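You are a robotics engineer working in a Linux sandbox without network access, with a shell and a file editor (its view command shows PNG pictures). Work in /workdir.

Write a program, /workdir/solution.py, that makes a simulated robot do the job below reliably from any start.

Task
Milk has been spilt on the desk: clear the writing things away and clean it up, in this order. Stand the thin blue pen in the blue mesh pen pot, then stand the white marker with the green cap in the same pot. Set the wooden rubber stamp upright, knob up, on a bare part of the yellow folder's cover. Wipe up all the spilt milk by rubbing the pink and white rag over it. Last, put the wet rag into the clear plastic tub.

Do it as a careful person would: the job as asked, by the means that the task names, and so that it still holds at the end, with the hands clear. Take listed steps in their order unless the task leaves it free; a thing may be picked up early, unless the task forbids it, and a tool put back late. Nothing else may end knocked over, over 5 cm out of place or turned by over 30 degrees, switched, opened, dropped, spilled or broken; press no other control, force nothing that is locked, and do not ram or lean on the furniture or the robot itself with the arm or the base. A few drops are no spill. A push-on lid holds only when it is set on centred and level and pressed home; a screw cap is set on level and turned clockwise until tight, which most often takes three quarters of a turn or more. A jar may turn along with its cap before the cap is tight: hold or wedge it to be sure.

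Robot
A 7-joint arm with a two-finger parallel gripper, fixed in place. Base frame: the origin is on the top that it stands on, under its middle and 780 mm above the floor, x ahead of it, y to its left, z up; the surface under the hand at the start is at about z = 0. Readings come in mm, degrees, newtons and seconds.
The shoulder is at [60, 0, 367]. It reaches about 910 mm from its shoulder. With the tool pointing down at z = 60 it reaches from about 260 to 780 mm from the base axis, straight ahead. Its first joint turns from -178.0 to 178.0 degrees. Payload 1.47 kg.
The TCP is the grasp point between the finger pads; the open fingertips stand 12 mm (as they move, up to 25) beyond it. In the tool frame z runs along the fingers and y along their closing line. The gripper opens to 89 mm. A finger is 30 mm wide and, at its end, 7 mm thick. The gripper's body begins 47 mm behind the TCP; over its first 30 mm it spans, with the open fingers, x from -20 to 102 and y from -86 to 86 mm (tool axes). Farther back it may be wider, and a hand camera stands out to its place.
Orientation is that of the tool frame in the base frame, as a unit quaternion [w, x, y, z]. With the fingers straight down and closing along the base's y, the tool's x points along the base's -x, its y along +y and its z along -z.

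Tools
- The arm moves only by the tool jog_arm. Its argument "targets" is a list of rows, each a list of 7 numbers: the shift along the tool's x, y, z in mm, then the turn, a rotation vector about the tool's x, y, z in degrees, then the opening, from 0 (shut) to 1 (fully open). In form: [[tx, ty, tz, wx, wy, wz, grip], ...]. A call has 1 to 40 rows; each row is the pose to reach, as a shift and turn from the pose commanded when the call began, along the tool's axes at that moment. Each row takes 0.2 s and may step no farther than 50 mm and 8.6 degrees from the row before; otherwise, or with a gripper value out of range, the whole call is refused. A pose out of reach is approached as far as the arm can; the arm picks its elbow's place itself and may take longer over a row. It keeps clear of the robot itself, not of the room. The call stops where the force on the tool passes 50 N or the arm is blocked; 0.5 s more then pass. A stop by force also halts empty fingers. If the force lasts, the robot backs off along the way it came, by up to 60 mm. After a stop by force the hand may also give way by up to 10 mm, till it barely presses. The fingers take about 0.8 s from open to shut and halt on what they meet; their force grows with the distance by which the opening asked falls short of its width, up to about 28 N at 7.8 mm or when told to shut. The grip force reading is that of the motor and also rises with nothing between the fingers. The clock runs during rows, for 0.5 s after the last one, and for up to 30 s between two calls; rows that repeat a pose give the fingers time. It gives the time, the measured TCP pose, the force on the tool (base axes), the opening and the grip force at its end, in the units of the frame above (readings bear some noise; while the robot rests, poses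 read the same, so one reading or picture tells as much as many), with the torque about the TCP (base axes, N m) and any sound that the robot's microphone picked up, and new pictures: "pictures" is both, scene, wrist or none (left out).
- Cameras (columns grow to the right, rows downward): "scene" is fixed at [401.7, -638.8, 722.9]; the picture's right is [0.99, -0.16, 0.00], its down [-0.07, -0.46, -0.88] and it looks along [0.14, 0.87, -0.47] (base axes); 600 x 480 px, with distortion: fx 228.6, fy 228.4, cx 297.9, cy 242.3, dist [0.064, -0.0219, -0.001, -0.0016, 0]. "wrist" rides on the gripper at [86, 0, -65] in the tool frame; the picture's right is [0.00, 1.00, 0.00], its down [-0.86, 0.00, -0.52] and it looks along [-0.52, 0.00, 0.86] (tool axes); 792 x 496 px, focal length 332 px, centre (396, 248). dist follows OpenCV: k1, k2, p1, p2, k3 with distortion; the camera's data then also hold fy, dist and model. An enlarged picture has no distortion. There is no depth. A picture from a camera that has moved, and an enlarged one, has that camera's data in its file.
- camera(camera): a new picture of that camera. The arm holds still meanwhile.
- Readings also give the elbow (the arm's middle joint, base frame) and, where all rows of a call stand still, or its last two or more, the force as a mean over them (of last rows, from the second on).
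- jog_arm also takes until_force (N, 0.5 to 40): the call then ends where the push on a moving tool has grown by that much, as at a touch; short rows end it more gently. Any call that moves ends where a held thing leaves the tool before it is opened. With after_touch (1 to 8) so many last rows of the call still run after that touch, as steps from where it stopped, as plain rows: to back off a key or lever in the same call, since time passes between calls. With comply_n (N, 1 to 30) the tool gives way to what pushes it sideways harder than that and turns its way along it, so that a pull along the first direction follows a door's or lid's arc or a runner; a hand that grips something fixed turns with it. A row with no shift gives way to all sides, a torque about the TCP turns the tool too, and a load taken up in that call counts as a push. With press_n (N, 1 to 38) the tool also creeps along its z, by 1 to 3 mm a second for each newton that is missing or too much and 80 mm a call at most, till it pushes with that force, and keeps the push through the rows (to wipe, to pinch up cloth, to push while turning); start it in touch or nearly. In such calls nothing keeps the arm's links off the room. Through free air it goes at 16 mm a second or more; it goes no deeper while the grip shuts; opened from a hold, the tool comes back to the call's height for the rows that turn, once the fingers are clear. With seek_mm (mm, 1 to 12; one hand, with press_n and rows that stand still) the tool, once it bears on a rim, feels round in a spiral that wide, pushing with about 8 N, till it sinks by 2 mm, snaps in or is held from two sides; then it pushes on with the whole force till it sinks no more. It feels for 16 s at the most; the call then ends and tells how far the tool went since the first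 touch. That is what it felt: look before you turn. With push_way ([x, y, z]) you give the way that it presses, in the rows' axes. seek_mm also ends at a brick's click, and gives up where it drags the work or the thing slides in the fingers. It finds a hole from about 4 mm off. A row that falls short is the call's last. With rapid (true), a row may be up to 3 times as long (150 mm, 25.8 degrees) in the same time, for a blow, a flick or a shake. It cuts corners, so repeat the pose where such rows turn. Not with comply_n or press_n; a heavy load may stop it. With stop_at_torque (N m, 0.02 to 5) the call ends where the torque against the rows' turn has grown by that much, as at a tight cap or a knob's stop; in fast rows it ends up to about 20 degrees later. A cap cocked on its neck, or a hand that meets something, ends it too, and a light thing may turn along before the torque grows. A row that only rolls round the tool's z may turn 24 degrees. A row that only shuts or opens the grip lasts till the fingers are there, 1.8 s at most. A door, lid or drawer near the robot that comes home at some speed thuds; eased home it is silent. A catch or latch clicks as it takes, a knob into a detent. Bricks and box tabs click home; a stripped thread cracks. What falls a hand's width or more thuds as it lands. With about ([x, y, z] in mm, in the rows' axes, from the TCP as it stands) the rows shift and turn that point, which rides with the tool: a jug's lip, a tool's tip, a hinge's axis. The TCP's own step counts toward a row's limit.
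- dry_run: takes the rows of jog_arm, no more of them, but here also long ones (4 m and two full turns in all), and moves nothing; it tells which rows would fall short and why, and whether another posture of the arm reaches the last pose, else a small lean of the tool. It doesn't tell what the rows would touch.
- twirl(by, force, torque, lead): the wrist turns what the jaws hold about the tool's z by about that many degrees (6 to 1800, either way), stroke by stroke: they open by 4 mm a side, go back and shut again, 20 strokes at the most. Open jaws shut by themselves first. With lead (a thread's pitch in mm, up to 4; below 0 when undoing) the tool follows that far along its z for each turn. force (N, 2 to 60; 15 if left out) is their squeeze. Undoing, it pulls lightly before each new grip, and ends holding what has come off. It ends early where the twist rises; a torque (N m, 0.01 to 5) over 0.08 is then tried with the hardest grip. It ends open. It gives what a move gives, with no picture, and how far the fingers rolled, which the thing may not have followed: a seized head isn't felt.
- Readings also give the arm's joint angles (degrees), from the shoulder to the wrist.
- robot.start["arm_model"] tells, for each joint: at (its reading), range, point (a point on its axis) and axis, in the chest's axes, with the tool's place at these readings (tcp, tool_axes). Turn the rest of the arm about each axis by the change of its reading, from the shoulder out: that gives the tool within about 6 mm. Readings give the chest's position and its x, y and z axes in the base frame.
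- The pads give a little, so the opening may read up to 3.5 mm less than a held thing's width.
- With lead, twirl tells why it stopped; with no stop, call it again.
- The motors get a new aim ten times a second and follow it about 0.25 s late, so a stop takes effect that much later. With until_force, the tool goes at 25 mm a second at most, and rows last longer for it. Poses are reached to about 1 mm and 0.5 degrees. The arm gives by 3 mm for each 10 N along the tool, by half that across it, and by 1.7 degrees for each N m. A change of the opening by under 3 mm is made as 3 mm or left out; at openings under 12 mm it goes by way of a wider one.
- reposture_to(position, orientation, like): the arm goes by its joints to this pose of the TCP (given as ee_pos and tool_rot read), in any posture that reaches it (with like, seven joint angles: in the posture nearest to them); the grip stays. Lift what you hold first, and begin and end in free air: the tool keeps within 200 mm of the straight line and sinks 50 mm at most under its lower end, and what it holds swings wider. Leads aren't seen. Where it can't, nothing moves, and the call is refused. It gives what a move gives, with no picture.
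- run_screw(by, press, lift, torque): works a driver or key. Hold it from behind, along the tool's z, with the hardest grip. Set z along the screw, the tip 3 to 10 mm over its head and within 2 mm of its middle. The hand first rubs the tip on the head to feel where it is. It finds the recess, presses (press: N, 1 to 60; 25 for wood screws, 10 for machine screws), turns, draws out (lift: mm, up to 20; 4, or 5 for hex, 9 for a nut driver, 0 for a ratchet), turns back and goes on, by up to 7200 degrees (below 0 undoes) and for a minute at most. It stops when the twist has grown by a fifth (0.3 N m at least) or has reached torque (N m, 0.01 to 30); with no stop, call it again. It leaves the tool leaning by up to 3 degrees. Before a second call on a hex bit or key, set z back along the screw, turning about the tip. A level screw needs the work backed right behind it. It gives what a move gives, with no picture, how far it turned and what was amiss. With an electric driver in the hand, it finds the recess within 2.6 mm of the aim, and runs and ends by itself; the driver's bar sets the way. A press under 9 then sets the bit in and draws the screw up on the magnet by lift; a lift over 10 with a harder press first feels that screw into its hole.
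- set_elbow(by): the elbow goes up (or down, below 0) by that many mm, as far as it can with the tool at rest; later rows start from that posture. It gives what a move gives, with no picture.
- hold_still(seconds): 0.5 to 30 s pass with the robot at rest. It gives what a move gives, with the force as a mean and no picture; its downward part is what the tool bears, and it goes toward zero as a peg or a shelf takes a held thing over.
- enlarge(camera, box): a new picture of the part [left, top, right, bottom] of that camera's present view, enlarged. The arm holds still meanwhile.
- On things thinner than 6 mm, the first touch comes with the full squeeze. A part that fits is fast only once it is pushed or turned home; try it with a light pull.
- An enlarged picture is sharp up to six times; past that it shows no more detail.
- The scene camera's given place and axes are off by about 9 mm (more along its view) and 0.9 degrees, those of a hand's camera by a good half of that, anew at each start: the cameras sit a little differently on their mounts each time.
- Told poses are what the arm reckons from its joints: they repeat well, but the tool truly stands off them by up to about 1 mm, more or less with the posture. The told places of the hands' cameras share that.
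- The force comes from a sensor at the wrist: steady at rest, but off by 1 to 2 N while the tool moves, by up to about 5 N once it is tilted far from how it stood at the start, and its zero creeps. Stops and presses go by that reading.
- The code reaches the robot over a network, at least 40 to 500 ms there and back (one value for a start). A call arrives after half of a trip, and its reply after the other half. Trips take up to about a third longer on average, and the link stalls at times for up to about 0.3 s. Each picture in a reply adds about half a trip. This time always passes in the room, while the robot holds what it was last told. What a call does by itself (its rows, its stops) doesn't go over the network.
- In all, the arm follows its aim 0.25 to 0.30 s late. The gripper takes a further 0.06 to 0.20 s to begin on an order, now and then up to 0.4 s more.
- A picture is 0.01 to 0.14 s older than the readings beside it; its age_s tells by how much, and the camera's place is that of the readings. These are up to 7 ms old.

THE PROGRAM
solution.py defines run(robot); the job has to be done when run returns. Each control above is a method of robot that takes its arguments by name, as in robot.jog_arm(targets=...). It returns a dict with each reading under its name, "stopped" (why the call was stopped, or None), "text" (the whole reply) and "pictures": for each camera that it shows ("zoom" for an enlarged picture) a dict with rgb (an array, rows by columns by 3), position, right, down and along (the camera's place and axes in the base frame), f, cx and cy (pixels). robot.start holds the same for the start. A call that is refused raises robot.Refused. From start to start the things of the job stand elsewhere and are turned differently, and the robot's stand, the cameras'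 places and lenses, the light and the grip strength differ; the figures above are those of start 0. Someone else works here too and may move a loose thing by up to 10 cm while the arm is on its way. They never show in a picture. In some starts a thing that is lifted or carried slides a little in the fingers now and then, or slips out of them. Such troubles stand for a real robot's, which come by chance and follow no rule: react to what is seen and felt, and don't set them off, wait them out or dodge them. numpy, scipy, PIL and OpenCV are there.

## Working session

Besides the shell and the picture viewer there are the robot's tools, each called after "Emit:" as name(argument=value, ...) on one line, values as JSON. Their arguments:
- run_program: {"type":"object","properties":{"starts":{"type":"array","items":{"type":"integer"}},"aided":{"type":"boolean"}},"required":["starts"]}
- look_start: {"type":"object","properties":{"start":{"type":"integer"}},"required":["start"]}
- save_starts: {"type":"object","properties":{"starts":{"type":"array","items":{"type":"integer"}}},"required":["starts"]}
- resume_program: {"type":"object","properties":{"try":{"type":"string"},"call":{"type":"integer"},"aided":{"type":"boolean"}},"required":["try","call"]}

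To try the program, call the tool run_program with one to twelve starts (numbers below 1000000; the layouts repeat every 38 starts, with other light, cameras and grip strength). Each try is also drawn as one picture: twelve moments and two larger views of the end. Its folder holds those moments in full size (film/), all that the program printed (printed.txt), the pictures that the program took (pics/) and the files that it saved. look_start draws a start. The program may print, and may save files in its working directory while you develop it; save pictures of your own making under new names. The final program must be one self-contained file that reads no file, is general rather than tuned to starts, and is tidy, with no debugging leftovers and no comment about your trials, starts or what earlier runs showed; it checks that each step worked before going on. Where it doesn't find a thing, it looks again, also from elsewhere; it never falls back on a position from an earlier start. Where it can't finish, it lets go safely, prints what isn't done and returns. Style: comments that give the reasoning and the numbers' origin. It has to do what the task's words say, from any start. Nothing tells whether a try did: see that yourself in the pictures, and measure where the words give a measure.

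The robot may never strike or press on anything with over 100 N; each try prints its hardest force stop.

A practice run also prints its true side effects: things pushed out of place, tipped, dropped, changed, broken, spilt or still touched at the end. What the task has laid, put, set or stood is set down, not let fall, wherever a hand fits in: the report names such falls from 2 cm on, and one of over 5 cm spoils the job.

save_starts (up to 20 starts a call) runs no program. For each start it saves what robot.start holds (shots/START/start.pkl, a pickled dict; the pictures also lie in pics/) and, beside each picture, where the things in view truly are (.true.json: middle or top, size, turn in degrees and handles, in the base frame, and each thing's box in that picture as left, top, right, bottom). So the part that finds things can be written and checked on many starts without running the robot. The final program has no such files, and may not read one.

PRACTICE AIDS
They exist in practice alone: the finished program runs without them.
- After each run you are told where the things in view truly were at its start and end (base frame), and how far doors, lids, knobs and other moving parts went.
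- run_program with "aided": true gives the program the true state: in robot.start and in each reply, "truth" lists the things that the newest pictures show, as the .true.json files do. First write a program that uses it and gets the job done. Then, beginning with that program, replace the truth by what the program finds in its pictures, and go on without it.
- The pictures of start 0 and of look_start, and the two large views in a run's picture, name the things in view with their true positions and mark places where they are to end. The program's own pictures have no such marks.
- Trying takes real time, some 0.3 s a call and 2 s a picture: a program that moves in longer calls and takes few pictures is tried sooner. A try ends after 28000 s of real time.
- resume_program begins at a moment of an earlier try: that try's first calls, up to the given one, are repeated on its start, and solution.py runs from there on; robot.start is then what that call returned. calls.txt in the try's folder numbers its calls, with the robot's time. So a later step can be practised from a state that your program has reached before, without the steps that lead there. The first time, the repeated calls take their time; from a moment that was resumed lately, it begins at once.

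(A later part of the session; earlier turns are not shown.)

Emit:
run_program(starts=[5052,5053,5054,5055,5056,5057,5058,5059,5060,5061])

```text
start 5052: the program ran to its end; ended at 372 s after 260 calls; force stops 0; side effects: none; picture: runs/048_start5052/film.png
truly, at the start (base frame, mm): pen middle [650.0, -22.0, 5.0], turned -4.0 degrees; pen pot middle [530.0, -88.0, 49.0], turned -92.0 degrees; marker pen middle [613.0, 111.0, 9.0], turned 124.0 degrees; rubber stamp middle [389.0, -37.0, 39.0], turned 173.0 degrees; yellow folder middle [553.0, 370.0, 25.0], turned 6.0 degrees; pink rag middle [817.0, 219.0, 8.0], its own corners [[751.0, 137.0, 1.0], [873.0, 185.0, 1.0], [892.0, 296.0, 5.0], [740.0, 297.0, 1.0]], 46% lying open; clear tub middle [478.0, 90.0, 30.0], turned 175.0 degrees; computer case middle [275.0, 544.0, 145.0], turned -5.0 degrees; small bubble wrap scrap middle [205.0, 315.0, 18.0], its own corners [[190.0, 261.0, 10.0], [258.0, 296.0, 29.0], [219.0, 368.0, 7.0], [152.0, 331.0, 3.0]], 95% lying open; near lead connector middle [232.0, 304.0, 9.0], turned -84.0 degrees; near lead plug middle [267.0, 259.0, 20.0], turned 125.0 degrees; near power lead middle [246.0, 236.0, 6.0]; far video lead plug middle [167.0, 365.0, 7.0], turned 68.0 degrees; crumpled plastic bag middle [262.0, 246.0, 4.0], its own corners [[159.0, 159.0, 7.0], [348.0, 169.0, 0.0], [366.0, 330.0, 1.0], [166.0, 328.0, 0.0]], 80% lying open; near video lead plug middle [319.0, 337.0, 8.0], turned -98.0 degrees; large bubble wrap middle [61.0, 333.0, 25.0], its own corners [[-53.0, 180.0, 62.0], [127.0, 154.0, 40.0], [196.0, 481.0, 50.0], [-22.0, 514.0, 58.0]], 86% lying open
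truly, at the end (base frame, mm): pen middle [524.0, -71.0, 67.0], turned -39.0 degrees; pen pot middle [530.0, -88.0, 49.0], turned -92.0 degrees; marker pen middle [537.0, -83.0, 66.0], turned 84.0 degrees; rubber stamp middle [669.0, 309.0, 61.0], turned 164.0 degrees; yellow folder middle [553.0, 370.0, 25.0], turned 6.0 degrees; pink rag middle [478.0, 107.0, 19.0], its own corners [[451.0, 119.0, 8.0], [444.0, 75.0, 5.0], [498.0, 90.0, 5.0], [508.0, 85.0, 18.0]], 18% lying open; clear tub middle [478.0, 90.0, 30.0], turned 175.0 degrees; near power lead middle [246.0, 236.0, 6.0]; near lead plug middle [267.0, 259.0, 20.0], turned 125.0 degrees; crumpled plastic bag middle [262.0, 246.0, 4.0], its own corners [[159.0, 159.0, 7.0], [348.0, 169.0, 0.0], [366.0, 330.0, 1.0], [166.0, 328.0, 0.0]], 80% lying open; video lead middle [446.0, 307.0, 4.0]; near lead connector middle [232.0, 304.0, 9.0], turned -84.0 degrees; near video lead plug middle [319.0, 337.0, 8.0], turned -98.0 degrees; top paper sheet middle [485.0, 339.0, 26.0], its own corners [[399.0, 224.0, 14.0], [594.0, 244.0, 16.0], [572.0, 454.0, 37.0], [377.0, 433.0, 36.0]], 100% lying open; bottom paper sheet middle [487.0, 338.0, 25.0], its own corners [[396.0, 226.0, 14.0], [592.0, 239.0, 15.0], [578.0, 449.0, 36.0], [382.0, 436.0, 35.0]], 100% lying open; middle paper sheet middle [484.0, 340.0, 26.0], its own corners [[402.0, 222.0, 14.0], [596.0, 249.0, 17.0], [567.0, 458.0, 37.0], [373.0, 431.0, 35.0]], 100% lying open
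truly, parts that move: computer power button slides from 0 (shut) to 2 (open) mm: -0 at the start, -0 to -0 on the way, -0 at the end; lower blue folder cover turns from 0 (shut) to 178 (open) degrees: -0 at the start, -0 to -0 on the way, -0 at the end; upper blue folder cover turns from 0 (shut) to 178 (open) degrees: -0 at the start, -0 to -0 on the way, -0 at the end; yellow folder cover turns from 0 (shut) to 178 (open) degrees: -0 at the start, -0 to -0 on the way, -0 at the end; left key slides from 0 (shut) to 3 (open) mm: -0 at the start, -0 to -0 on the way, -0 at the end; down key slides from 0 (shut) to 3 (open) mm: -0 at the start, -0 to -0 on the way, -0 at the end; right ctrl key slides from 0 (shut) to 3 (open) mm: -0 at the start, -0 to 0.7 on the way, 0 at the end; right shift key slides from 0 (shut) to 3 (open) mm: -0 at the start, -0 to -0 on the way, -0 at the end
The job is done.

start 5053: the program ran to its end; ended at 428 s after 253 calls; force stops 0; side effects: none; picture: runs/048_start5053/film.png
truly, at the start (base frame, mm): pen middle [615.0, -95.0, 5.0], turned 0.0 degrees; pen pot middle [403.0, -82.0, 49.0], turned 175.0 degrees; marker pen middle [590.0, 40.0, 9.0], turned -77.0 degrees; rubber stamp middle [264.0, 8.0, 39.0], turned -17.0 degrees; yellow folder middle [503.0, 370.0, 25.0], turned 6.0 degrees; pink rag middle [767.0, 219.0, 8.0], its own corners [[701.0, 137.0, 1.0], [823.0, 185.0, 1.0], [842.0, 296.0, 5.0], [690.0, 297.0, 1.0]], 46% lying open; clear tub middle [423.0, 71.0, 30.0], turned -172.0 degrees
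truly, at the end (base frame, mm): pen middle [402.0, -96.0, 68.0], turned 89.0 degrees; pen pot middle [403.0, -82.0, 49.0], turned 175.0 degrees; marker pen middle [401.0, -80.0, 68.0], turned -92.0 degrees; rubber stamp middle [634.0, 323.0, 62.0], turned 85.0 degrees; yellow folder middle [504.0, 370.0, 25.0], turned 6.0 degrees; pink rag middle [419.0, 75.0, 22.0], its own corners [[402.0, 72.0, 5.0], [398.0, 23.0, 6.0], [422.0, 69.0, 5.0], [454.0, 99.0, 5.0]], 17% lying open; clear tub middle [423.0, 71.0, 30.0], turned -172.0 degrees; near lead plug middle [217.0, 259.0, 20.0], turned 125.0 degrees; crumpled plastic bag middle [212.0, 246.0, 4.0], its own corners [[109.0, 159.0, 7.0], [298.0, 169.0, 0.0], [316.0, 330.0, 1.0], [116.0, 328.0, 0.0]], 80% lying open; near power lead middle [196.0, 236.0, 6.0]; video lead middle [396.0, 307.0, 4.0]; top paper sheet middle [436.0, 338.0, 26.0], its own corners [[350.0, 223.0, 14.0], [545.0, 244.0, 16.0], [523.0, 453.0, 37.0], [328.0, 433.0, 35.0]], 100% lying open; bottom paper sheet middle [438.0, 337.0, 25.0], its own corners [[347.0, 225.0, 14.0], [543.0, 239.0, 15.0], [528.0, 449.0, 36.0], [333.0, 436.0, 35.0]], 100% lying open; middle paper sheet middle [435.0, 339.0, 26.0], its own corners [[353.0, 222.0, 13.0], [547.0, 248.0, 17.0], [518.0, 457.0, 37.0], [324.0, 431.0, 35.0]], 100% lying open; near video lead plug middle [269.0, 337.0, 8.0], turned -98.0 degrees; lower blue folder cover middle [513.0, 324.0, 16.0], turned to -0.0 degrees (shut 0.0, open 178.0)
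truly, parts that move: computer power button slides from 0 (shut) to 2 (open) mm: -0 at the start, -0 to -0 on the way, -0 at the end; lower blue folder cover turns from 0 (shut) to 178 (open) degrees: -0 at the start, -0 to -0 on the way, -0 at the end; upper blue folder cover turns from 0 (shut) to 178 (open) degrees: -0 at the start, -0 to -0 on the way, -0 at the end; left key slides from 0 (shut) to 3 (open) mm: -0 at the start, -0 to -0 on the way, -0 at the end; yellow folder cover turns from 0 (shut) to 178 (open) degrees: -0 at the start, -0 to -0 on the way, -0 at the end; down key slides from 0 (shut) to 3 (open) mm: -0 at the start, -0 to -0 on the way, -0 at the end; right key slides from 0 (shut) to 3 (open) mm: -0 at the start, -0 to -0 on the way, -0 at the end; right ctrl key slides from 0 (shut) to 3 (open) mm: -0 at the start, -0 to -0 on the way, 0 at the end
The job is done.

start 5054: the program ran to its end; ended at 493 s after 299 calls; force stops 0; side effects: none; picture: runs/048_start5054/film.png
truly, at the start (base frame, mm): pen middle [765.0, -99.0, 5.0], turned -153.0 degrees; pen pot middle [550.0, -91.0, 49.0], turned -139.0 degrees; marker pen middle [677.0, 70.0, 9.0], turned 126.0 degrees; rubber stamp middle [406.0, -73.0, 39.0], turned -75.0 degrees; yellow folder middle [603.0, 370.0, 25.0], turned 6.0 degrees; pink rag middle [867.0, 219.0, 8.0], its own corners [[801.0, 137.0, 1.0], [923.0, 185.0, 1.0], [942.0, 296.0, 5.0], [790.0, 297.0, 1.0]], 46% lying open; clear tub middle [505.0, 77.0, 30.0], turned -17.0 degrees
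truly, at the end (base frame, mm): pen middle [530.0, -107.0, 73.0], turned -141.0 degrees; pen pot middle [550.0, -91.0, 49.0], turned -139.0 degrees; marker pen middle [540.0, -83.0, 68.0], turned -177.0 degrees; rubber stamp middle [706.0, 314.0, 62.0], turned -74.0 degrees; yellow folder middle [603.0, 370.0, 25.0], turned 6.0 degrees; pink rag middle [512.0, 64.0, 23.0], its own corners [[515.0, 44.0, 18.0], [518.0, 49.0, 5.0], [518.0, 97.0, 5.0], [466.0, 42.0, 5.0]], 13% lying open; clear tub middle [505.0, 77.0, 30.0], turned -17.0 degrees; near power lead middle [296.0, 236.0, 6.0]; near lead plug middle [317.0, 259.0, 20.0], turned 125.0 degrees; crumpled plastic bag middle [312.0, 246.0, 4.0], its own corners [[209.0, 159.0, 7.0], [398.0, 169.0, 0.0], [416.0, 330.0, 1.0], [216.0, 328.0, 0.0]], 80% lying open; near lead connector middle [282.0, 304.0, 9.0], turned -84.0 degrees; small bubble wrap scrap middle [255.0, 315.0, 18.0], its own corners [[240.0, 261.0, 10.0], [308.0, 296.0, 29.0], [269.0, 368.0, 7.0], [202.0, 331.0, 3.0]], 95% lying open; near video lead plug middle [369.0, 337.0, 8.0], turned -98.0 degrees; video lead middle [496.0, 307.0, 4.0]; far lead connector middle [401.0, 349.0, 9.0], turned -92.0 degrees; top paper sheet middle [536.0, 339.0, 26.0], its own corners [[449.0, 224.0, 14.0], [644.0, 244.0, 16.0], [622.0, 454.0, 37.0], [427.0, 433.0, 35.0]], 100% lying open
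truly, parts that move: computer power button slides from 0 (shut) to 2 (open) mm: -0 at the start, -0 to -0 on the way, -0 at the end; lower blue folder cover turns from 0 (shut) to 178 (open) degrees: -0 at the start, -0 to -0 on the way, -0 at the end; upper blue folder cover turns from 0 (shut) to 178 (open) degrees: -0 at the start, -0 to -0 on the way, -0 at the end; yellow folder cover turns from 0 (shut) to 178 (open) degrees: -0 at the start, -0 to -0 on the way, -0 at the end; right shift key slides from 0 (shut) to 3 (open) mm: -0 at the start, -0 to -0 on the way, -0 at the end; left key slides from 0 (shut) to 3 (open) mm: -0 at the start, -0 to -0 on the way, -0 at the end; enter key slides from 0 (shut) to 3 (open) mm: -0 at the start, -0 to -0 on the way, -0 at the end; right monitor screen turns from 0 (shut) to 16 (open) degrees: -0 at the start, -0 to -0 on the way, -0 at the end
Trying again: the pen is no longer where it was
The job is done.

start 5055: the program ran to its end; ended at 483 s after 321 calls; force stops 0; side effects: none; picture: runs/048_start5055/film.png
truly, at the start (base frame, mm): pen middle [776.0, -81.0, 5.0], turned -13.0 degrees; pen pot middle [451.0, -81.0, 49.0], turned -82.0 degrees; marker pen middle [575.0, 7.0, 9.0], turned -108.0 degrees; rubber stamp middle [248.0, -3.0, 39.0], turned -13.0 degrees; yellow folder middle [553.0, 370.0, 25.0], turned 6.0 degrees; pink rag middle [817.0, 219.0, 8.0], its own corners [[751.0, 137.0, 1.0], [873.0, 185.0, 1.0], [892.0, 296.0, 5.0], [740.0, 297.0, 1.0]], 46% lying open; clear tub middle [391.0, 68.0, 30.0], turned 84.0 degrees; computer power button middle [417.0, 505.0, 235.0], slid to -0.0 (shut 0.0, open 2.0); top paper sheet middle [485.0, 339.0, 26.0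], its own corners [[399.0, 224.0, 14.0], [594.0, 244.0, 16.0], [572.0, 454.0, 37.0], [377.0, 433.0, 35.0]], 100% lying open; middle paper sheet middle [485.0, 340.0, 26.0], its own corners [[402.0, 222.0, 14.0], [596.0, 248.0, 17.0], [567.0, 458.0, 37.0], [373.0, 431.0, 35.0]], 100% lying open; bottom paper sheet middle [487.0, 338.0, 25.0], its own corners [[396.0, 226.0, 14.0], [592.0, 239.0, 15.0], [578.0, 450.0, 36.0], [382.0, 436.0, 35.0]], 100% lying open; upper blue folder cover middle [555.0, 339.0, 21.0], turned to -0.0 degrees (shut 0.0, open 178.0); yellow folder cover middle [553.0, 371.0, 27.0], turned to -0.0 degrees (shut 0.0, open 178.0); upper blue folder middle [556.0, 338.0, 19.0], turned 4.0 degrees; video lead middle [446.0, 307.0, 4.0]; lower blue folder cover middle [562.0, 324.0, 16.0], turned to -0.0 degrees (shut 0.0, open 178.0)
truly, at the end (base frame, mm): pen middle [442.0, -105.0, 73.0], turned 90.0 degrees; pen pot middle [451.0, -81.0, 49.0], turned -82.0 degrees; marker pen middle [460.0, -74.0, 72.0], turned -129.0 degrees; rubber stamp middle [669.0, 316.0, 62.0], turned 145.0 degrees; yellow folder middle [553.0, 370.0, 25.0], turned 6.0 degrees; pink rag middle [390.0, 72.0, 21.0], its own corners [[416.0, 82.0, 5.0], [378.0, 104.0, 5.0], [335.0, 46.0, 5.0], [387.0, 38.0, 5.0]], 18% lying open; clear tub middle [391.0, 68.0, 30.0], turned 84.0 degrees; near lead plug middle [267.0, 259.0, 20.0], turned 125.0 degrees; near power lead middle [246.0, 236.0, 6.0]; crumpled plastic bag middle [262.0, 246.0, 4.0], its own corners [[159.0, 159.0, 7.0], [348.0, 169.0, 0.0], [366.0, 330.0, 1.0], [166.0, 328.0, 0.0]], 80% lying open; video lead middle [446.0, 307.0, 4.0]; near lead connector middle [232.0, 304.0, 9.0], turned -84.0 degrees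; near video lead plug middle [319.0, 337.0, 8.0], turned -98.0 degrees; top paper sheet middle [486.0, 339.0, 26.0], its own corners [[399.0, 224.0, 14.0], [594.0, 244.0, 16.0], [572.0, 454.0, 37.0], [377.0, 433.0, 36.0]], 100% lying open; bottom paper sheet middle [487.0, 338.0, 25.0], its own corners [[396.0, 226.0, 14.0], [592.0, 239.0, 15.0], [577.0, 450.0, 36.0], [382.0, 436.0, 35.0]], 100% lying open; middle paper sheet middle [485.0, 340.0, 26.0], its own corners [[402.0, 222.0, 14.0], [596.0, 248.0, 17.0], [567.0, 457.0, 37.0], [373.0, 431.0, 35.0]], 100% lying open
truly, parts that move: computer power button slides from 0 (shut) to 2 (open) mm: -0 at the start, -0 to -0 on the way, -0 at the end; upper blue folder cover turns from 0 (shut) to 178 (open) degrees: -0 at the start, -0 to -0 on the way, -0 at the end; yellow folder cover turns from 0 (shut) to 178 (open) degrees: -0 at the start, -0 to -0 on the way, -0 at the end; lower blue folder cover turns from 0 (shut) to 178 (open) degrees: -0 at the start, -0 to -0 on the way, -0 at the end; right monitor screen turns from 0 (shut) to 16 (open) degrees: -0 at the start, -0 to -0 on the way, -0 at the end; left key slides from 0 (shut) to 3 (open) mm: -0 at the start, -0 to -0 on the way, -0 at the end; down key slides from 0 (shut) to 3 (open) mm: -0 at the start, -0 to -0 on the way, -0 at the end; up key slides from 0 (shut) to 3 (open) mm: -0 at the start, -0 to -0 on the way, -0 at the end
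Trying again: the pen isn't in the fingers
Trying again: the pen isn't seen where it belongs
The job is done.

start 5056: the program ran to its end; ended at 449 s after 282 calls; force stops 0; side effects: none; picture: runs/048_start5056/film.png
truly, at the start (base frame, mm): pen middle [634.0, -106.0, 5.0], turned -22.0 degrees; pen pot middle [580.0, 38.0, 49.0], turned 176.0 degrees; marker pen middle [665.0, 96.0, 9.0], turned 85.0 degrees; rubber stamp middle [162.0, 88.0, 39.0], turned 162.0 degrees; yellow folder middle [553.0, 370.0, 25.0], turned 6.0 degrees; pink rag middle [817.0, 219.0, 8.0], its own corners [[751.0, 137.0, 1.0], [873.0, 185.0, 1.0], [892.0, 296.0, 5.0], [740.0, 297.0, 1.0]], 46% lying open; clear tub middle [316.0, 43.0, 30.0], turned 1.0 degrees
truly, at the end (base frame, mm): pen middle [575.0, 13.0, 74.0], turned 70.0 degrees; pen pot middle [580.0, 38.0, 49.0], turned 176.0 degrees; marker pen middle [591.0, 56.0, 72.0], turned 74.0 degrees; rubber stamp middle [671.0, 414.0, 72.0], turned 83.0 degrees; yellow folder middle [553.0, 370.0, 25.0], turned 6.0 degrees; pink rag middle [320.0, 48.0, 21.0], its own corners [[298.0, 47.0, 6.0], [275.0, 31.0, 5.0], [349.0, 26.0, 5.0], [363.0, 60.0, 5.0]], 15% lying open; clear tub middle [316.0, 43.0, 30.0], turned 1.0 degrees; near power lead middle [246.0, 236.0, 6.0]; near lead plug middle [267.0, 259.0, 20.0], turned 125.0 degrees; crumpled plastic bag middle [262.0, 246.0, 4.0], its own corners [[159.0, 159.0, 7.0], [348.0, 169.0, 0.0], [366.0, 330.0, 1.0], [166.0, 328.0, 0.0]], 80% lying open; video lead middle [446.0, 307.0, 4.0]; near lead connector middle [232.0, 304.0, 9.0], turned -84.0 degrees; near video lead plug middle [319.0, 337.0, 8.0], turned -98.0 degrees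; top paper sheet middle [486.0, 339.0, 26.0], its own corners [[399.0, 224.0, 14.0], [594.0, 244.0, 16.0], [572.0, 454.0, 37.0], [377.0, 433.0, 35.0]], 100% lying open; bottom paper sheet middle [487.0, 338.0, 25.0], its own corners [[396.0, 226.0, 14.0], [592.0, 239.0, 15.0], [578.0, 450.0, 36.0], [382.0, 436.0, 35.0]], 100% lying open; middle paper sheet middle [485.0, 340.0, 26.0], its own corners [[402.0, 222.0, 14.0], [596.0, 248.0, 17.0], [567.0, 458.0, 37.0], [373.0, 431.0, 35.0]], 100% lying open
truly, parts that move: computer power button slides from 0 (shut) to 2 (open) mm: -0 at the start, -0 to -0 on the way, -0 at the end; lower blue folder cover turns from 0 (shut) to 178 (open) degrees: -0 at the start, -0 to -0 on the way, -0 at the end; upper blue folder cover turns from 0 (shut) to 178 (open) degrees: -0 at the start, -0 to -0 on the way, -0 at the end; yellow folder cover turns from 0 (shut) to 178 (open) degrees: -0 at the start, -0 to -0 on the way, -0 at the end; left key slides from 0 (shut) to 3 (open) mm: -0 at the start, -0 to -0 on the way, -0 at the end; down key slides from 0 (shut) to 3 (open) mm: -0 at the start, -0 to -0 on the way, -0 at the end; right monitor screen turns from 0 (shut) to 16 (open) degrees: -0 at the start, -0 to -0 on the way, -0 at the end; number pad enter key slides from 0 (shut) to 3 (open) mm: -0 at the start, -0 to -0 on the way, -0 at the end
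Trying again: the pen is no longer where it was
The job is done.

start 5057: the program ran to its end; ended at 443 s after 263 calls; force stops 0; side effects: none; picture: runs/048_start5057/film.png
truly, at the start (base frame, mm): pen middle [455.0, -582.0, 5.0], turned 124.0 degrees; pen pot middle [405.0, -429.0, 49.0], turned -155.0 degrees; marker pen middle [477.0, -357.0, 9.0], turned -22.0 degrees; rubber stamp middle [81.0, -177.0, 39.0], turned -45.0 degrees; yellow folder middle [653.0, -129.0, 25.0], turned -39.0 degrees; pink rag middle [732.0, -422.0, 8.0], its own corners [[628.0, -434.0, 1.0], [748.0, -486.0, 1.0], [840.0, -421.0, 5.0], [733.0, -313.0, 1.0]], 46% lying open; clear tub middle [205.0, -266.0, 30.0], turned -69.0 degrees
truly, at the end (base frame, mm): pen middle [388.0, -443.0, 72.0], turned -138.0 degrees; pen pot middle [405.0, -429.0, 49.0], turned -155.0 degrees; marker pen middle [404.0, -435.0, 65.0], turned -95.0 degrees; rubber stamp middle [689.0, -248.0, 61.0], turned 103.0 degrees; yellow folder middle [653.0, -129.0, 25.0], turned -39.0 degrees; pink rag middle [188.0, -267.0, 23.0], its own corners [[215.0, -279.0, 22.0], [183.0, -223.0, 5.0], [210.0, -239.0, 5.0], [162.0, -240.0, 5.0]], 14% lying open; clear tub middle [205.0, -266.0, 30.0], turned -69.0 degrees; near power lead middle [341.0, -7.0, 6.0]; near lead plug middle [372.0, -6.0, 20.0], turned 80.0 degrees; crumpled plastic bag middle [359.0, -11.0, 4.0], its own corners [[225.0, 0.0, 7.0], [365.0, -126.0, 0.0], [492.0, -26.0, 1.0], [350.0, 114.0, 0.0]], 80% lying open; video lead middle [533.0, -98.0, 4.0]; near lead connector middle [379.0, 52.0, 9.0], turned -129.0 degrees; near video lead plug middle [464.0, 13.0, 8.0], turned -143.0 degrees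; top paper sheet middle [583.0, -104.0, 26.0], its own corners [[440.0, -124.0, 14.0], [593.0, -247.0, 16.0], [725.0, -83.0, 37.0], [573.0, 40.0, 36.0]], 100% lying open; bottom paper sheet middle [583.0, -105.0, 25.0], its own corners [[440.0, -121.0, 14.0], [588.0, -249.0, 15.0], [726.0, -90.0, 36.0], [579.0, 39.0, 35.0]], 100% lying open; middle paper sheet middle [583.0, -102.0, 26.0], its own corners [[441.0, -127.0, 14.0], [597.0, -246.0, 17.0], [725.0, -77.0, 37.0], [569.0, 41.0, 35.0]], 100% lying open
truly, parts that move: computer power button slides from 0 (shut) to 2 (open) mm: -0 at the start, -0 to -0 on the way, -0 at the end; lower blue folder cover turns from 0 (shut) to 178 (open) degrees: -0 at the start, -0 to -0 on the way, -0 at the end; upper blue folder cover turns from 0 (shut) to 178 (open) degrees: -0 at the start, -0 to -0 on the way, -0 at the end; yellow folder cover turns from 0 (shut) to 178 (open) degrees: -0 at the start, -0 to -0 on the way, -0 at the end; down key slides from 0 (shut) to 3 (open) mm: -0 at the start, -0 to -0 on the way, -0 at the end; up key slides from 0 (shut) to 3 (open) mm: -0 at the start, -0 to -0 on the way, -0 at the end; left key slides from 0 (shut) to 3 (open) mm: -0 at the start, -0 to -0 on the way, -0 at the end; right shift key slides from 0 (shut) to 3 (open) mm: -0 at the start, -0 to -0 on the way, -0 at the end
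The job is done.

start 5058: the program ran to its end; ended at 480 s after 290 calls; force stops 0; side effects: none; picture: runs/048_start5058/film.png
truly, at the start (base frame, mm): pen middle [549.0, -657.0, 5.0], turned 147.0 degrees; pen pot middle [402.0, -411.0, 49.0], turned -88.0 degrees; marker pen middle [490.0, -498.0, 9.0], turned -110.0 degrees; rubber stamp middle [108.0, -182.0, 39.0], turned 62.0 degrees; yellow folder middle [688.0, -164.0, 25.0], turned -39.0 degrees; pink rag middle [768.0, -458.0, 8.0], its own corners [[663.0, -469.0, 1.0], [783.0, -521.0, 1.0], [875.0, -456.0, 5.0], [769.0, -348.0, 1.0]], 46% lying open; clear tub middle [467.0, -295.0, 30.0], turned 45.0 degrees
truly, at the end (base frame, mm): pen middle [376.0, -413.0, 72.0], turned 166.0 degrees; pen pot middle [402.0, -411.0, 49.0], turned -88.0 degrees; marker pen middle [403.0, -417.0, 66.0], turned -121.0 degrees; rubber stamp middle [721.0, -270.0, 62.0], turned -143.0 degrees; yellow folder middle [688.0, -164.0, 25.0], turned -39.0 degrees; pink rag middle [450.0, -296.0, 20.0], its own corners [[409.0, -304.0, 5.0], [454.0, -350.0, 13.0], [479.0, -278.0, 5.0], [460.0, -251.0, 9.0]], 18% lying open; clear tub middle [467.0, -295.0, 30.0], turned 45.0 degrees; video lead middle [568.0, -133.0, 4.0]; top paper sheet middle [618.0, -139.0, 26.0], its own corners [[476.0, -159.0, 14.0], [628.0, -283.0, 16.0], [761.0, -119.0, 37.0], [608.0, 5.0, 35.0]], 100% lying open; middle paper sheet middle [618.0, -137.0, 26.0], its own corners [[477.0, -162.0, 14.0], [633.0, -281.0, 17.0], [760.0, -113.0, 37.0], [604.0, 6.0, 35.0]], 100% lying open; bottom paper sheet middle [618.0, -141.0, 25.0], its own corners [[475.0, -156.0, 14.0], [623.0, -285.0, 15.0], [762.0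, -126.0, 36.0], [614.0, 3.0, 35.0]], 100% lying open; near lead plug middle [407.0, -41.0, 20.0], turned 80.0 degrees; near video lead plug middle [499.0, -23.0, 8.0], turned -143.0 degrees; crumpled plastic bag middle [395.0, -46.0, 4.0], its own corners [[261.0, -35.0, 7.0], [401.0, -162.0, 0.0], [527.0, -61.0, 1.0], [385.0, 79.0, 0.0]], 80% lying open; far lead connector middle [530.0, -37.0, 9.0], turned -137.0 degrees; near power lead middle [377.0, -42.0, 6.0]
truly, parts that move: computer power button slides from 0 (shut) to 2 (open) mm: -0 at the start, -0 to -0 on the way, -0 at the end; lower blue folder cover turns from 0 (shut) to 178 (open) degrees: -0 at the start, -0 to -0 on the way, -0 at the end; upper blue folder cover turns from 0 (shut) to 178 (open) degrees: -0 at the start, -0 to -0 on the way, -0 at the end; yellow folder cover turns from 0 (shut) to 178 (open) degrees: -0 at the start, -0 to -0 on the way, -0 at the end; left key slides from 0 (shut) to 3 (open) mm: -0 at the start, -0 to -0 on the way, -0 at the end; down key slides from 0 (shut) to 3 (open) mm: -0 at the start, -0 to -0 on the way, -0 at the end; right shift key slides from 0 (shut) to 3 (open) mm: -0 at the start, -0 to -0 on the way, -0 at the end; enter key slides from 0 (shut) to 3 (open) mm: -0 at the start, -0 to -0 on the way, -0 at the end
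The job is done.

start 5059: the program ran to its end; ended at 521 s after 308 calls; force stops 0; side effects: none; picture: runs/048_start5059/film.png
truly, at the start (base frame, mm): pen middle [599.0, 2.0, 5.0], turned -173.0 degrees; pen pot middle [443.0, -87.0, 49.0], turned 39.0 degrees; marker pen middle [633.0, 115.0, 9.0], turned 179.0 degrees; rubber stamp middle [172.0, -59.0, 39.0], turned 11.0 degrees; yellow folder middle [553.0, 370.0, 25.0], turned 6.0 degrees; pink rag middle [817.0, 219.0, 8.0], its own corners [[751.0, 137.0, 1.0], [873.0, 185.0, 1.0], [892.0, 296.0, 5.0], [740.0, 297.0, 1.0]], 46% lying open; clear tub middle [403.0, 74.0, 30.0], turned 99.0 degrees; video lead middle [446.0, 307.0, 4.0]; top paper sheet middle [485.0, 339.0, 26.0], its own corners [[399.0, 224.0, 14.0], [594.0, 244.0, 16.0], [572.0, 454.0, 37.0], [377.0, 433.0, 35.0]], 100% lying open; bottom paper sheet middle [487.0, 338.0, 25.0], its own corners [[396.0, 226.0, 14.0], [592.0, 239.0, 15.0], [578.0, 450.0, 36.0], [382.0, 436.0, 35.0]], 100% lying open; middle paper sheet middle [485.0, 340.0, 26.0], its own corners [[402.0, 222.0, 14.0], [596.0, 248.0, 17.0], [567.0, 458.0, 37.0], [373.0, 431.0, 35.0]], 100% lying open; near lead plug middle [267.0, 259.0, 20.0], turned 125.0 degrees; lower blue folder cover middle [562.0, 324.0, 16.0], turned to -0.0 degrees (shut 0.0, open 178.0); crumpled plastic bag middle [262.0, 246.0, 4.0], its own corners [[159.0, 159.0, 7.0], [348.0, 169.0, 0.0], [366.0, 330.0, 1.0], [166.0, 328.0, 0.0]], 80% lying open; lower blue folder middle [563.0, 323.0, 14.0], turned 4.0 degrees; near power lead middle [246.0, 236.0, 6.0]
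truly, at the end (base frame, mm): pen middle [447.0, -93.0, 63.0], turned 178.0 degrees; pen pot middle [444.0, -87.0, 49.0], turned 38.0 degrees; marker pen middle [452.0, -80.0, 72.0], turned 60.0 degrees; rubber stamp middle [680.0, 313.0, 61.0], turned -176.0 degrees; yellow folder middle [553.0, 370.0, 25.0], turned 6.0 degrees; pink rag middle [402.0, 80.0, 22.0], its own corners [[422.0, 104.0, 5.0], [393.0, 102.0, 5.0], [402.0, 33.0, 8.0], [446.0, 68.0, 5.0]], 14% lying open; clear tub middle [403.0, 74.0, 30.0], turned 99.0 degrees; near power lead middle [246.0, 236.0, 6.0]; near lead plug middle [267.0, 259.0, 20.0], turned 125.0 degrees; crumpled plastic bag middle [262.0, 246.0, 4.0], its own corners [[159.0, 159.0, 7.0], [348.0, 169.0, 0.0], [366.0, 330.0, 1.0], [166.0, 328.0, 0.0]], 80% lying open; video lead middle [446.0, 307.0, 4.0]; near lead connector middle [232.0, 304.0, 9.0], turned -84.0 degrees; near video lead plug middle [319.0, 337.0, 8.0], turned -98.0 degrees; top paper sheet middle [486.0, 339.0, 26.0], its own corners [[399.0, 224.0, 14.0], [594.0, 244.0, 16.0], [572.0, 454.0, 37.0], [377.0, 433.0, 36.0]], 100% lying open; bottom paper sheet middle [487.0, 338.0, 25.0], its own corners [[396.0, 226.0, 14.0], [592.0, 239.0, 15.0], [578.0, 449.0, 36.0], [382.0, 436.0, 35.0]], 100% lying open; middle paper sheet middle [485.0, 340.0, 26.0], its own corners [[402.0, 222.0, 14.0], [596.0, 248.0, 17.0], [567.0, 457.0, 37.0], [373.0, 431.0, 35.0]], 100% lying open
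truly, parts that move: lower blue folder cover turns from 0 (shut) to 178 (open) degrees: -0 at the start, -0 to -0 on the way, -0 at the end; computer power button slides from 0 (shut) to 2 (open) mm: -0 at the start, -0 to -0 on the way, -0 at the end; upper blue folder cover turns from 0 (shut) to 178 (open) degrees: -0 at the start, -0 to -0 on the way, -0 at the end; yellow folder cover turns from 0 (shut) to 178 (open) degrees: -0 at the start, -0 to -0 on the way, -0 at the end; number pad zero key slides from 0 (shut) to 3 (open) mm: -0 at the start, -0 to -0 on the way, -0 at the end; left key slides from 0 (shut) to 3 (open) mm: -0 at the start, -0 to -0 on the way, -0 at the end; down key slides from 0 (shut) to 3 (open) mm: -0 at the start, -0 to -0 on the way, -0 at the end; right monitor screen turns from 0 (shut) to 16 (open) degrees: -0 at the start, -0 to -0 on the way, -0 at the end
Trying again: the pen isn't in the fingers
Trying again: the pen isn't seen where it belongs
The job is done.

start 5060: the program ran to its end; ended at 409 s after 266 calls; force stops 0; side effects: none; picture: runs/048_start5060/film.png
truly, at the start (base frame, mm): pen middle [576.0, -79.0, 5.0], turned 37.0 degrees; pen pot middle [445.0, -74.0, 49.0], turned -86.0 degrees; marker pen middle [587.0, 120.0, 9.0], turned -135.0 degrees; rubber stamp middle [256.0, -46.0, 39.0], turned -20.0 degrees; yellow folder middle [553.0, 370.0, 25.0], turned 6.0 degrees; pink rag middle [817.0, 219.0, 8.0], its own corners [[751.0, 137.0, 1.0], [873.0, 185.0, 1.0], [892.0, 296.0, 5.0], [740.0, 297.0, 1.0]], 46% lying open; clear tub middle [450.0, 70.0, 30.0], turned 0.0 degrees
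truly, at the end (base frame, mm): pen middle [450.0, -78.0, 62.0], turned 98.0 degrees; pen pot middle [445.0, -74.0, 49.0], turned -86.0 degrees; marker pen middle [437.0, -63.0, 67.0], turned -118.0 degrees; rubber stamp middle [670.0, 312.0, 61.0], turned -56.0 degrees; yellow folder middle [553.0, 370.0, 25.0], turned 6.0 degrees; pink rag middle [451.0, 66.0, 23.0], its own corners [[469.0, 24.0, 5.0], [443.0, 95.0, 5.0], [437.0, 71.0, 5.0], [423.0, 48.0, 5.0]], 16% lying open; clear tub middle [450.0, 70.0, 30.0], turned 0.0 degrees; near power lead middle [246.0, 236.0, 6.0]; near lead plug middle [267.0, 259.0, 20.0], turned 125.0 degrees; crumpled plastic bag middle [262.0, 246.0, 4.0], its own corners [[159.0, 159.0, 7.0], [348.0, 169.0, 0.0], [366.0, 330.0, 1.0], [166.0, 328.0, 0.0]], 80% lying open; video lead middle [446.0, 307.0, 4.0]; near lead connector middle [232.0, 304.0, 9.0], turned -84.0 degrees; near video lead plug middle [319.0, 337.0, 8.0], turned -98.0 degrees; top paper sheet middle [486.0, 339.0, 26.0], its own corners [[399.0, 224.0, 14.0], [594.0, 244.0, 16.0], [572.0, 454.0, 37.0], [377.0, 433.0, 35.0]], 100% lying open; bottom paper sheet middle [487.0, 338.0, 25.0], its own corners [[396.0, 226.0, 14.0], [592.0, 239.0, 15.0], [577.0, 449.0, 36.0], [382.0, 436.0, 35.0]], 100% lying open; middle paper sheet middle [485.0, 340.0, 26.0], its own corners [[402.0, 222.0, 14.0], [596.0, 248.0, 17.0], [567.0, 457.0, 37.0], [373.0, 431.0, 35.0]], 100% lying open
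truly, parts that move: computer power button slides from 0 (shut) to 2 (open) mm: -0 at the start, -0 to -0 on the way, -0 at the end; lower blue folder cover turns from 0 (shut) to 178 (open) degrees: -0 at the start, -0 to -0 on the way, -0 at the end; upper blue folder cover turns from 0 (shut) to 178 (open) degrees: -0 at the start, -0 to -0 on the way, -0 at the end; yellow folder cover turns from 0 (shut) to 178 (open) degrees: -0 at the start, -0 to -0 on the way, -0 at the end; left key slides from 0 (shut) to 3 (open) mm: -0 at the start, -0 to -0 on the way, -0 at the end; down key slides from 0 (shut) to 3 (open) mm: -0 at the start, -0 to -0 on the way, -0 at the end; up key slides from 0 (shut) to 3 (open) mm: -0 at the start, -0 to -0 on the way, -0 at the end; right monitor screen turns from 0 (shut) to 16 (open) degrees: -0 at the start, -0 to -0 on the way, -0 at the end
The job is done.

start 5061: the program ran to its end; ended at 494 s after 303 calls; force stops 0; side effects: pen on the floor; picture: runs/048_start5061/film.png
truly, at the start (base frame, mm): pen middle [502.0, -581.0, 5.0], turned -56.0 degrees; pen pot middle [247.0, -371.0, 49.0], turned -14.0 degrees; marker pen middle [546.0, -420.0, 9.0], turned 45.0 degrees; rubber stamp middle [173.0, -74.0, 39.0], turned -152.0 degrees; yellow folder middle [688.0, -164.0, 25.0], turned -39.0 degrees; pink rag middle [768.0, -458.0, 8.0], its own corners [[663.0, -469.0, 1.0], [783.0, -522.0, 1.0], [875.0, -456.0, 5.0], [768.0, -348.0, 1.0]], 46% lying open; clear tub middle [403.0, -304.0, 30.0], turned -45.0 degrees
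truly, at the end (base frame, mm): pen middle [111.0, -557.0, -775.0], turned 17.0 degrees; pen pot middle [247.0, -371.0, 49.0], turned -14.0 degrees; marker pen middle [546.0, -420.0, 9.0], turned 45.0 degrees; rubber stamp middle [173.0, -74.0, 39.0], turned -152.0 degrees; yellow folder middle [688.0, -164.0, 25.0], turned -39.0 degrees; pink rag middle [768.0, -458.0, 8.0], its own corners [[663.0, -469.0, 1.0], [783.0, -522.0, 1.0], [875.0, -456.0, 5.0], [768.0, -348.0, 1.0]], 46% lying open; clear tub middle [403.0, -304.0, 30.0], turned -45.0 degrees; near power lead middle [377.0, -42.0, 6.0]; crumpled plastic bag middle [395.0, -46.0, 4.0], its own corners [[261.0, -35.0, 7.0], [401.0, -162.0, 0.0], [527.0, -61.0, 1.0], [385.0, 79.0, 0.0]], 80% lying open; near lead plug middle [407.0, -41.0, 20.0], turned 80.0 degrees
truly, parts that move: computer power button slides from 0 (shut) to 2 (open) mm: -0 at the start, -0 to -0 on the way, -0 at the end; lower blue folder cover turns from 0 (shut) to 178 (open) degrees: -0 at the start, -0 to -0 on the way, -0 at the end; upper blue folder cover turns from 0 (shut) to 178 (open) degrees: -0 at the start, -0 to -0 on the way, -0 at the end; yellow folder cover turns from 0 (shut) to 178 (open) degrees: -0 at the start, -0 to -0 on the way, -0 at the end
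Trying again: the arm was stopped: stopped in row 4: the held thing left the tool; the commanded pose is now the measured one
Trying again: the arm was stopped: stopped in row 19: the held thing left the tool; the commanded pose is now the measured one
Trying again: the pen is nowhere to be seen
Trying again: the pen is nowhere to be seen
Trying again: the pen is nowhere to be seen
Trying again: the pen is nowhere to be seen
Trying again: the pen is nowhere to be seen
Trying again: the pen is nowhere to be seen
Trying again: the pen is nowhere to be seen
Trying again: the pen is nowhere to be seen
Not done: stand the pen in the pot; stand the marker in the pot; set the stamp on the folder; wipe up the milk; put the rag into the tub
```

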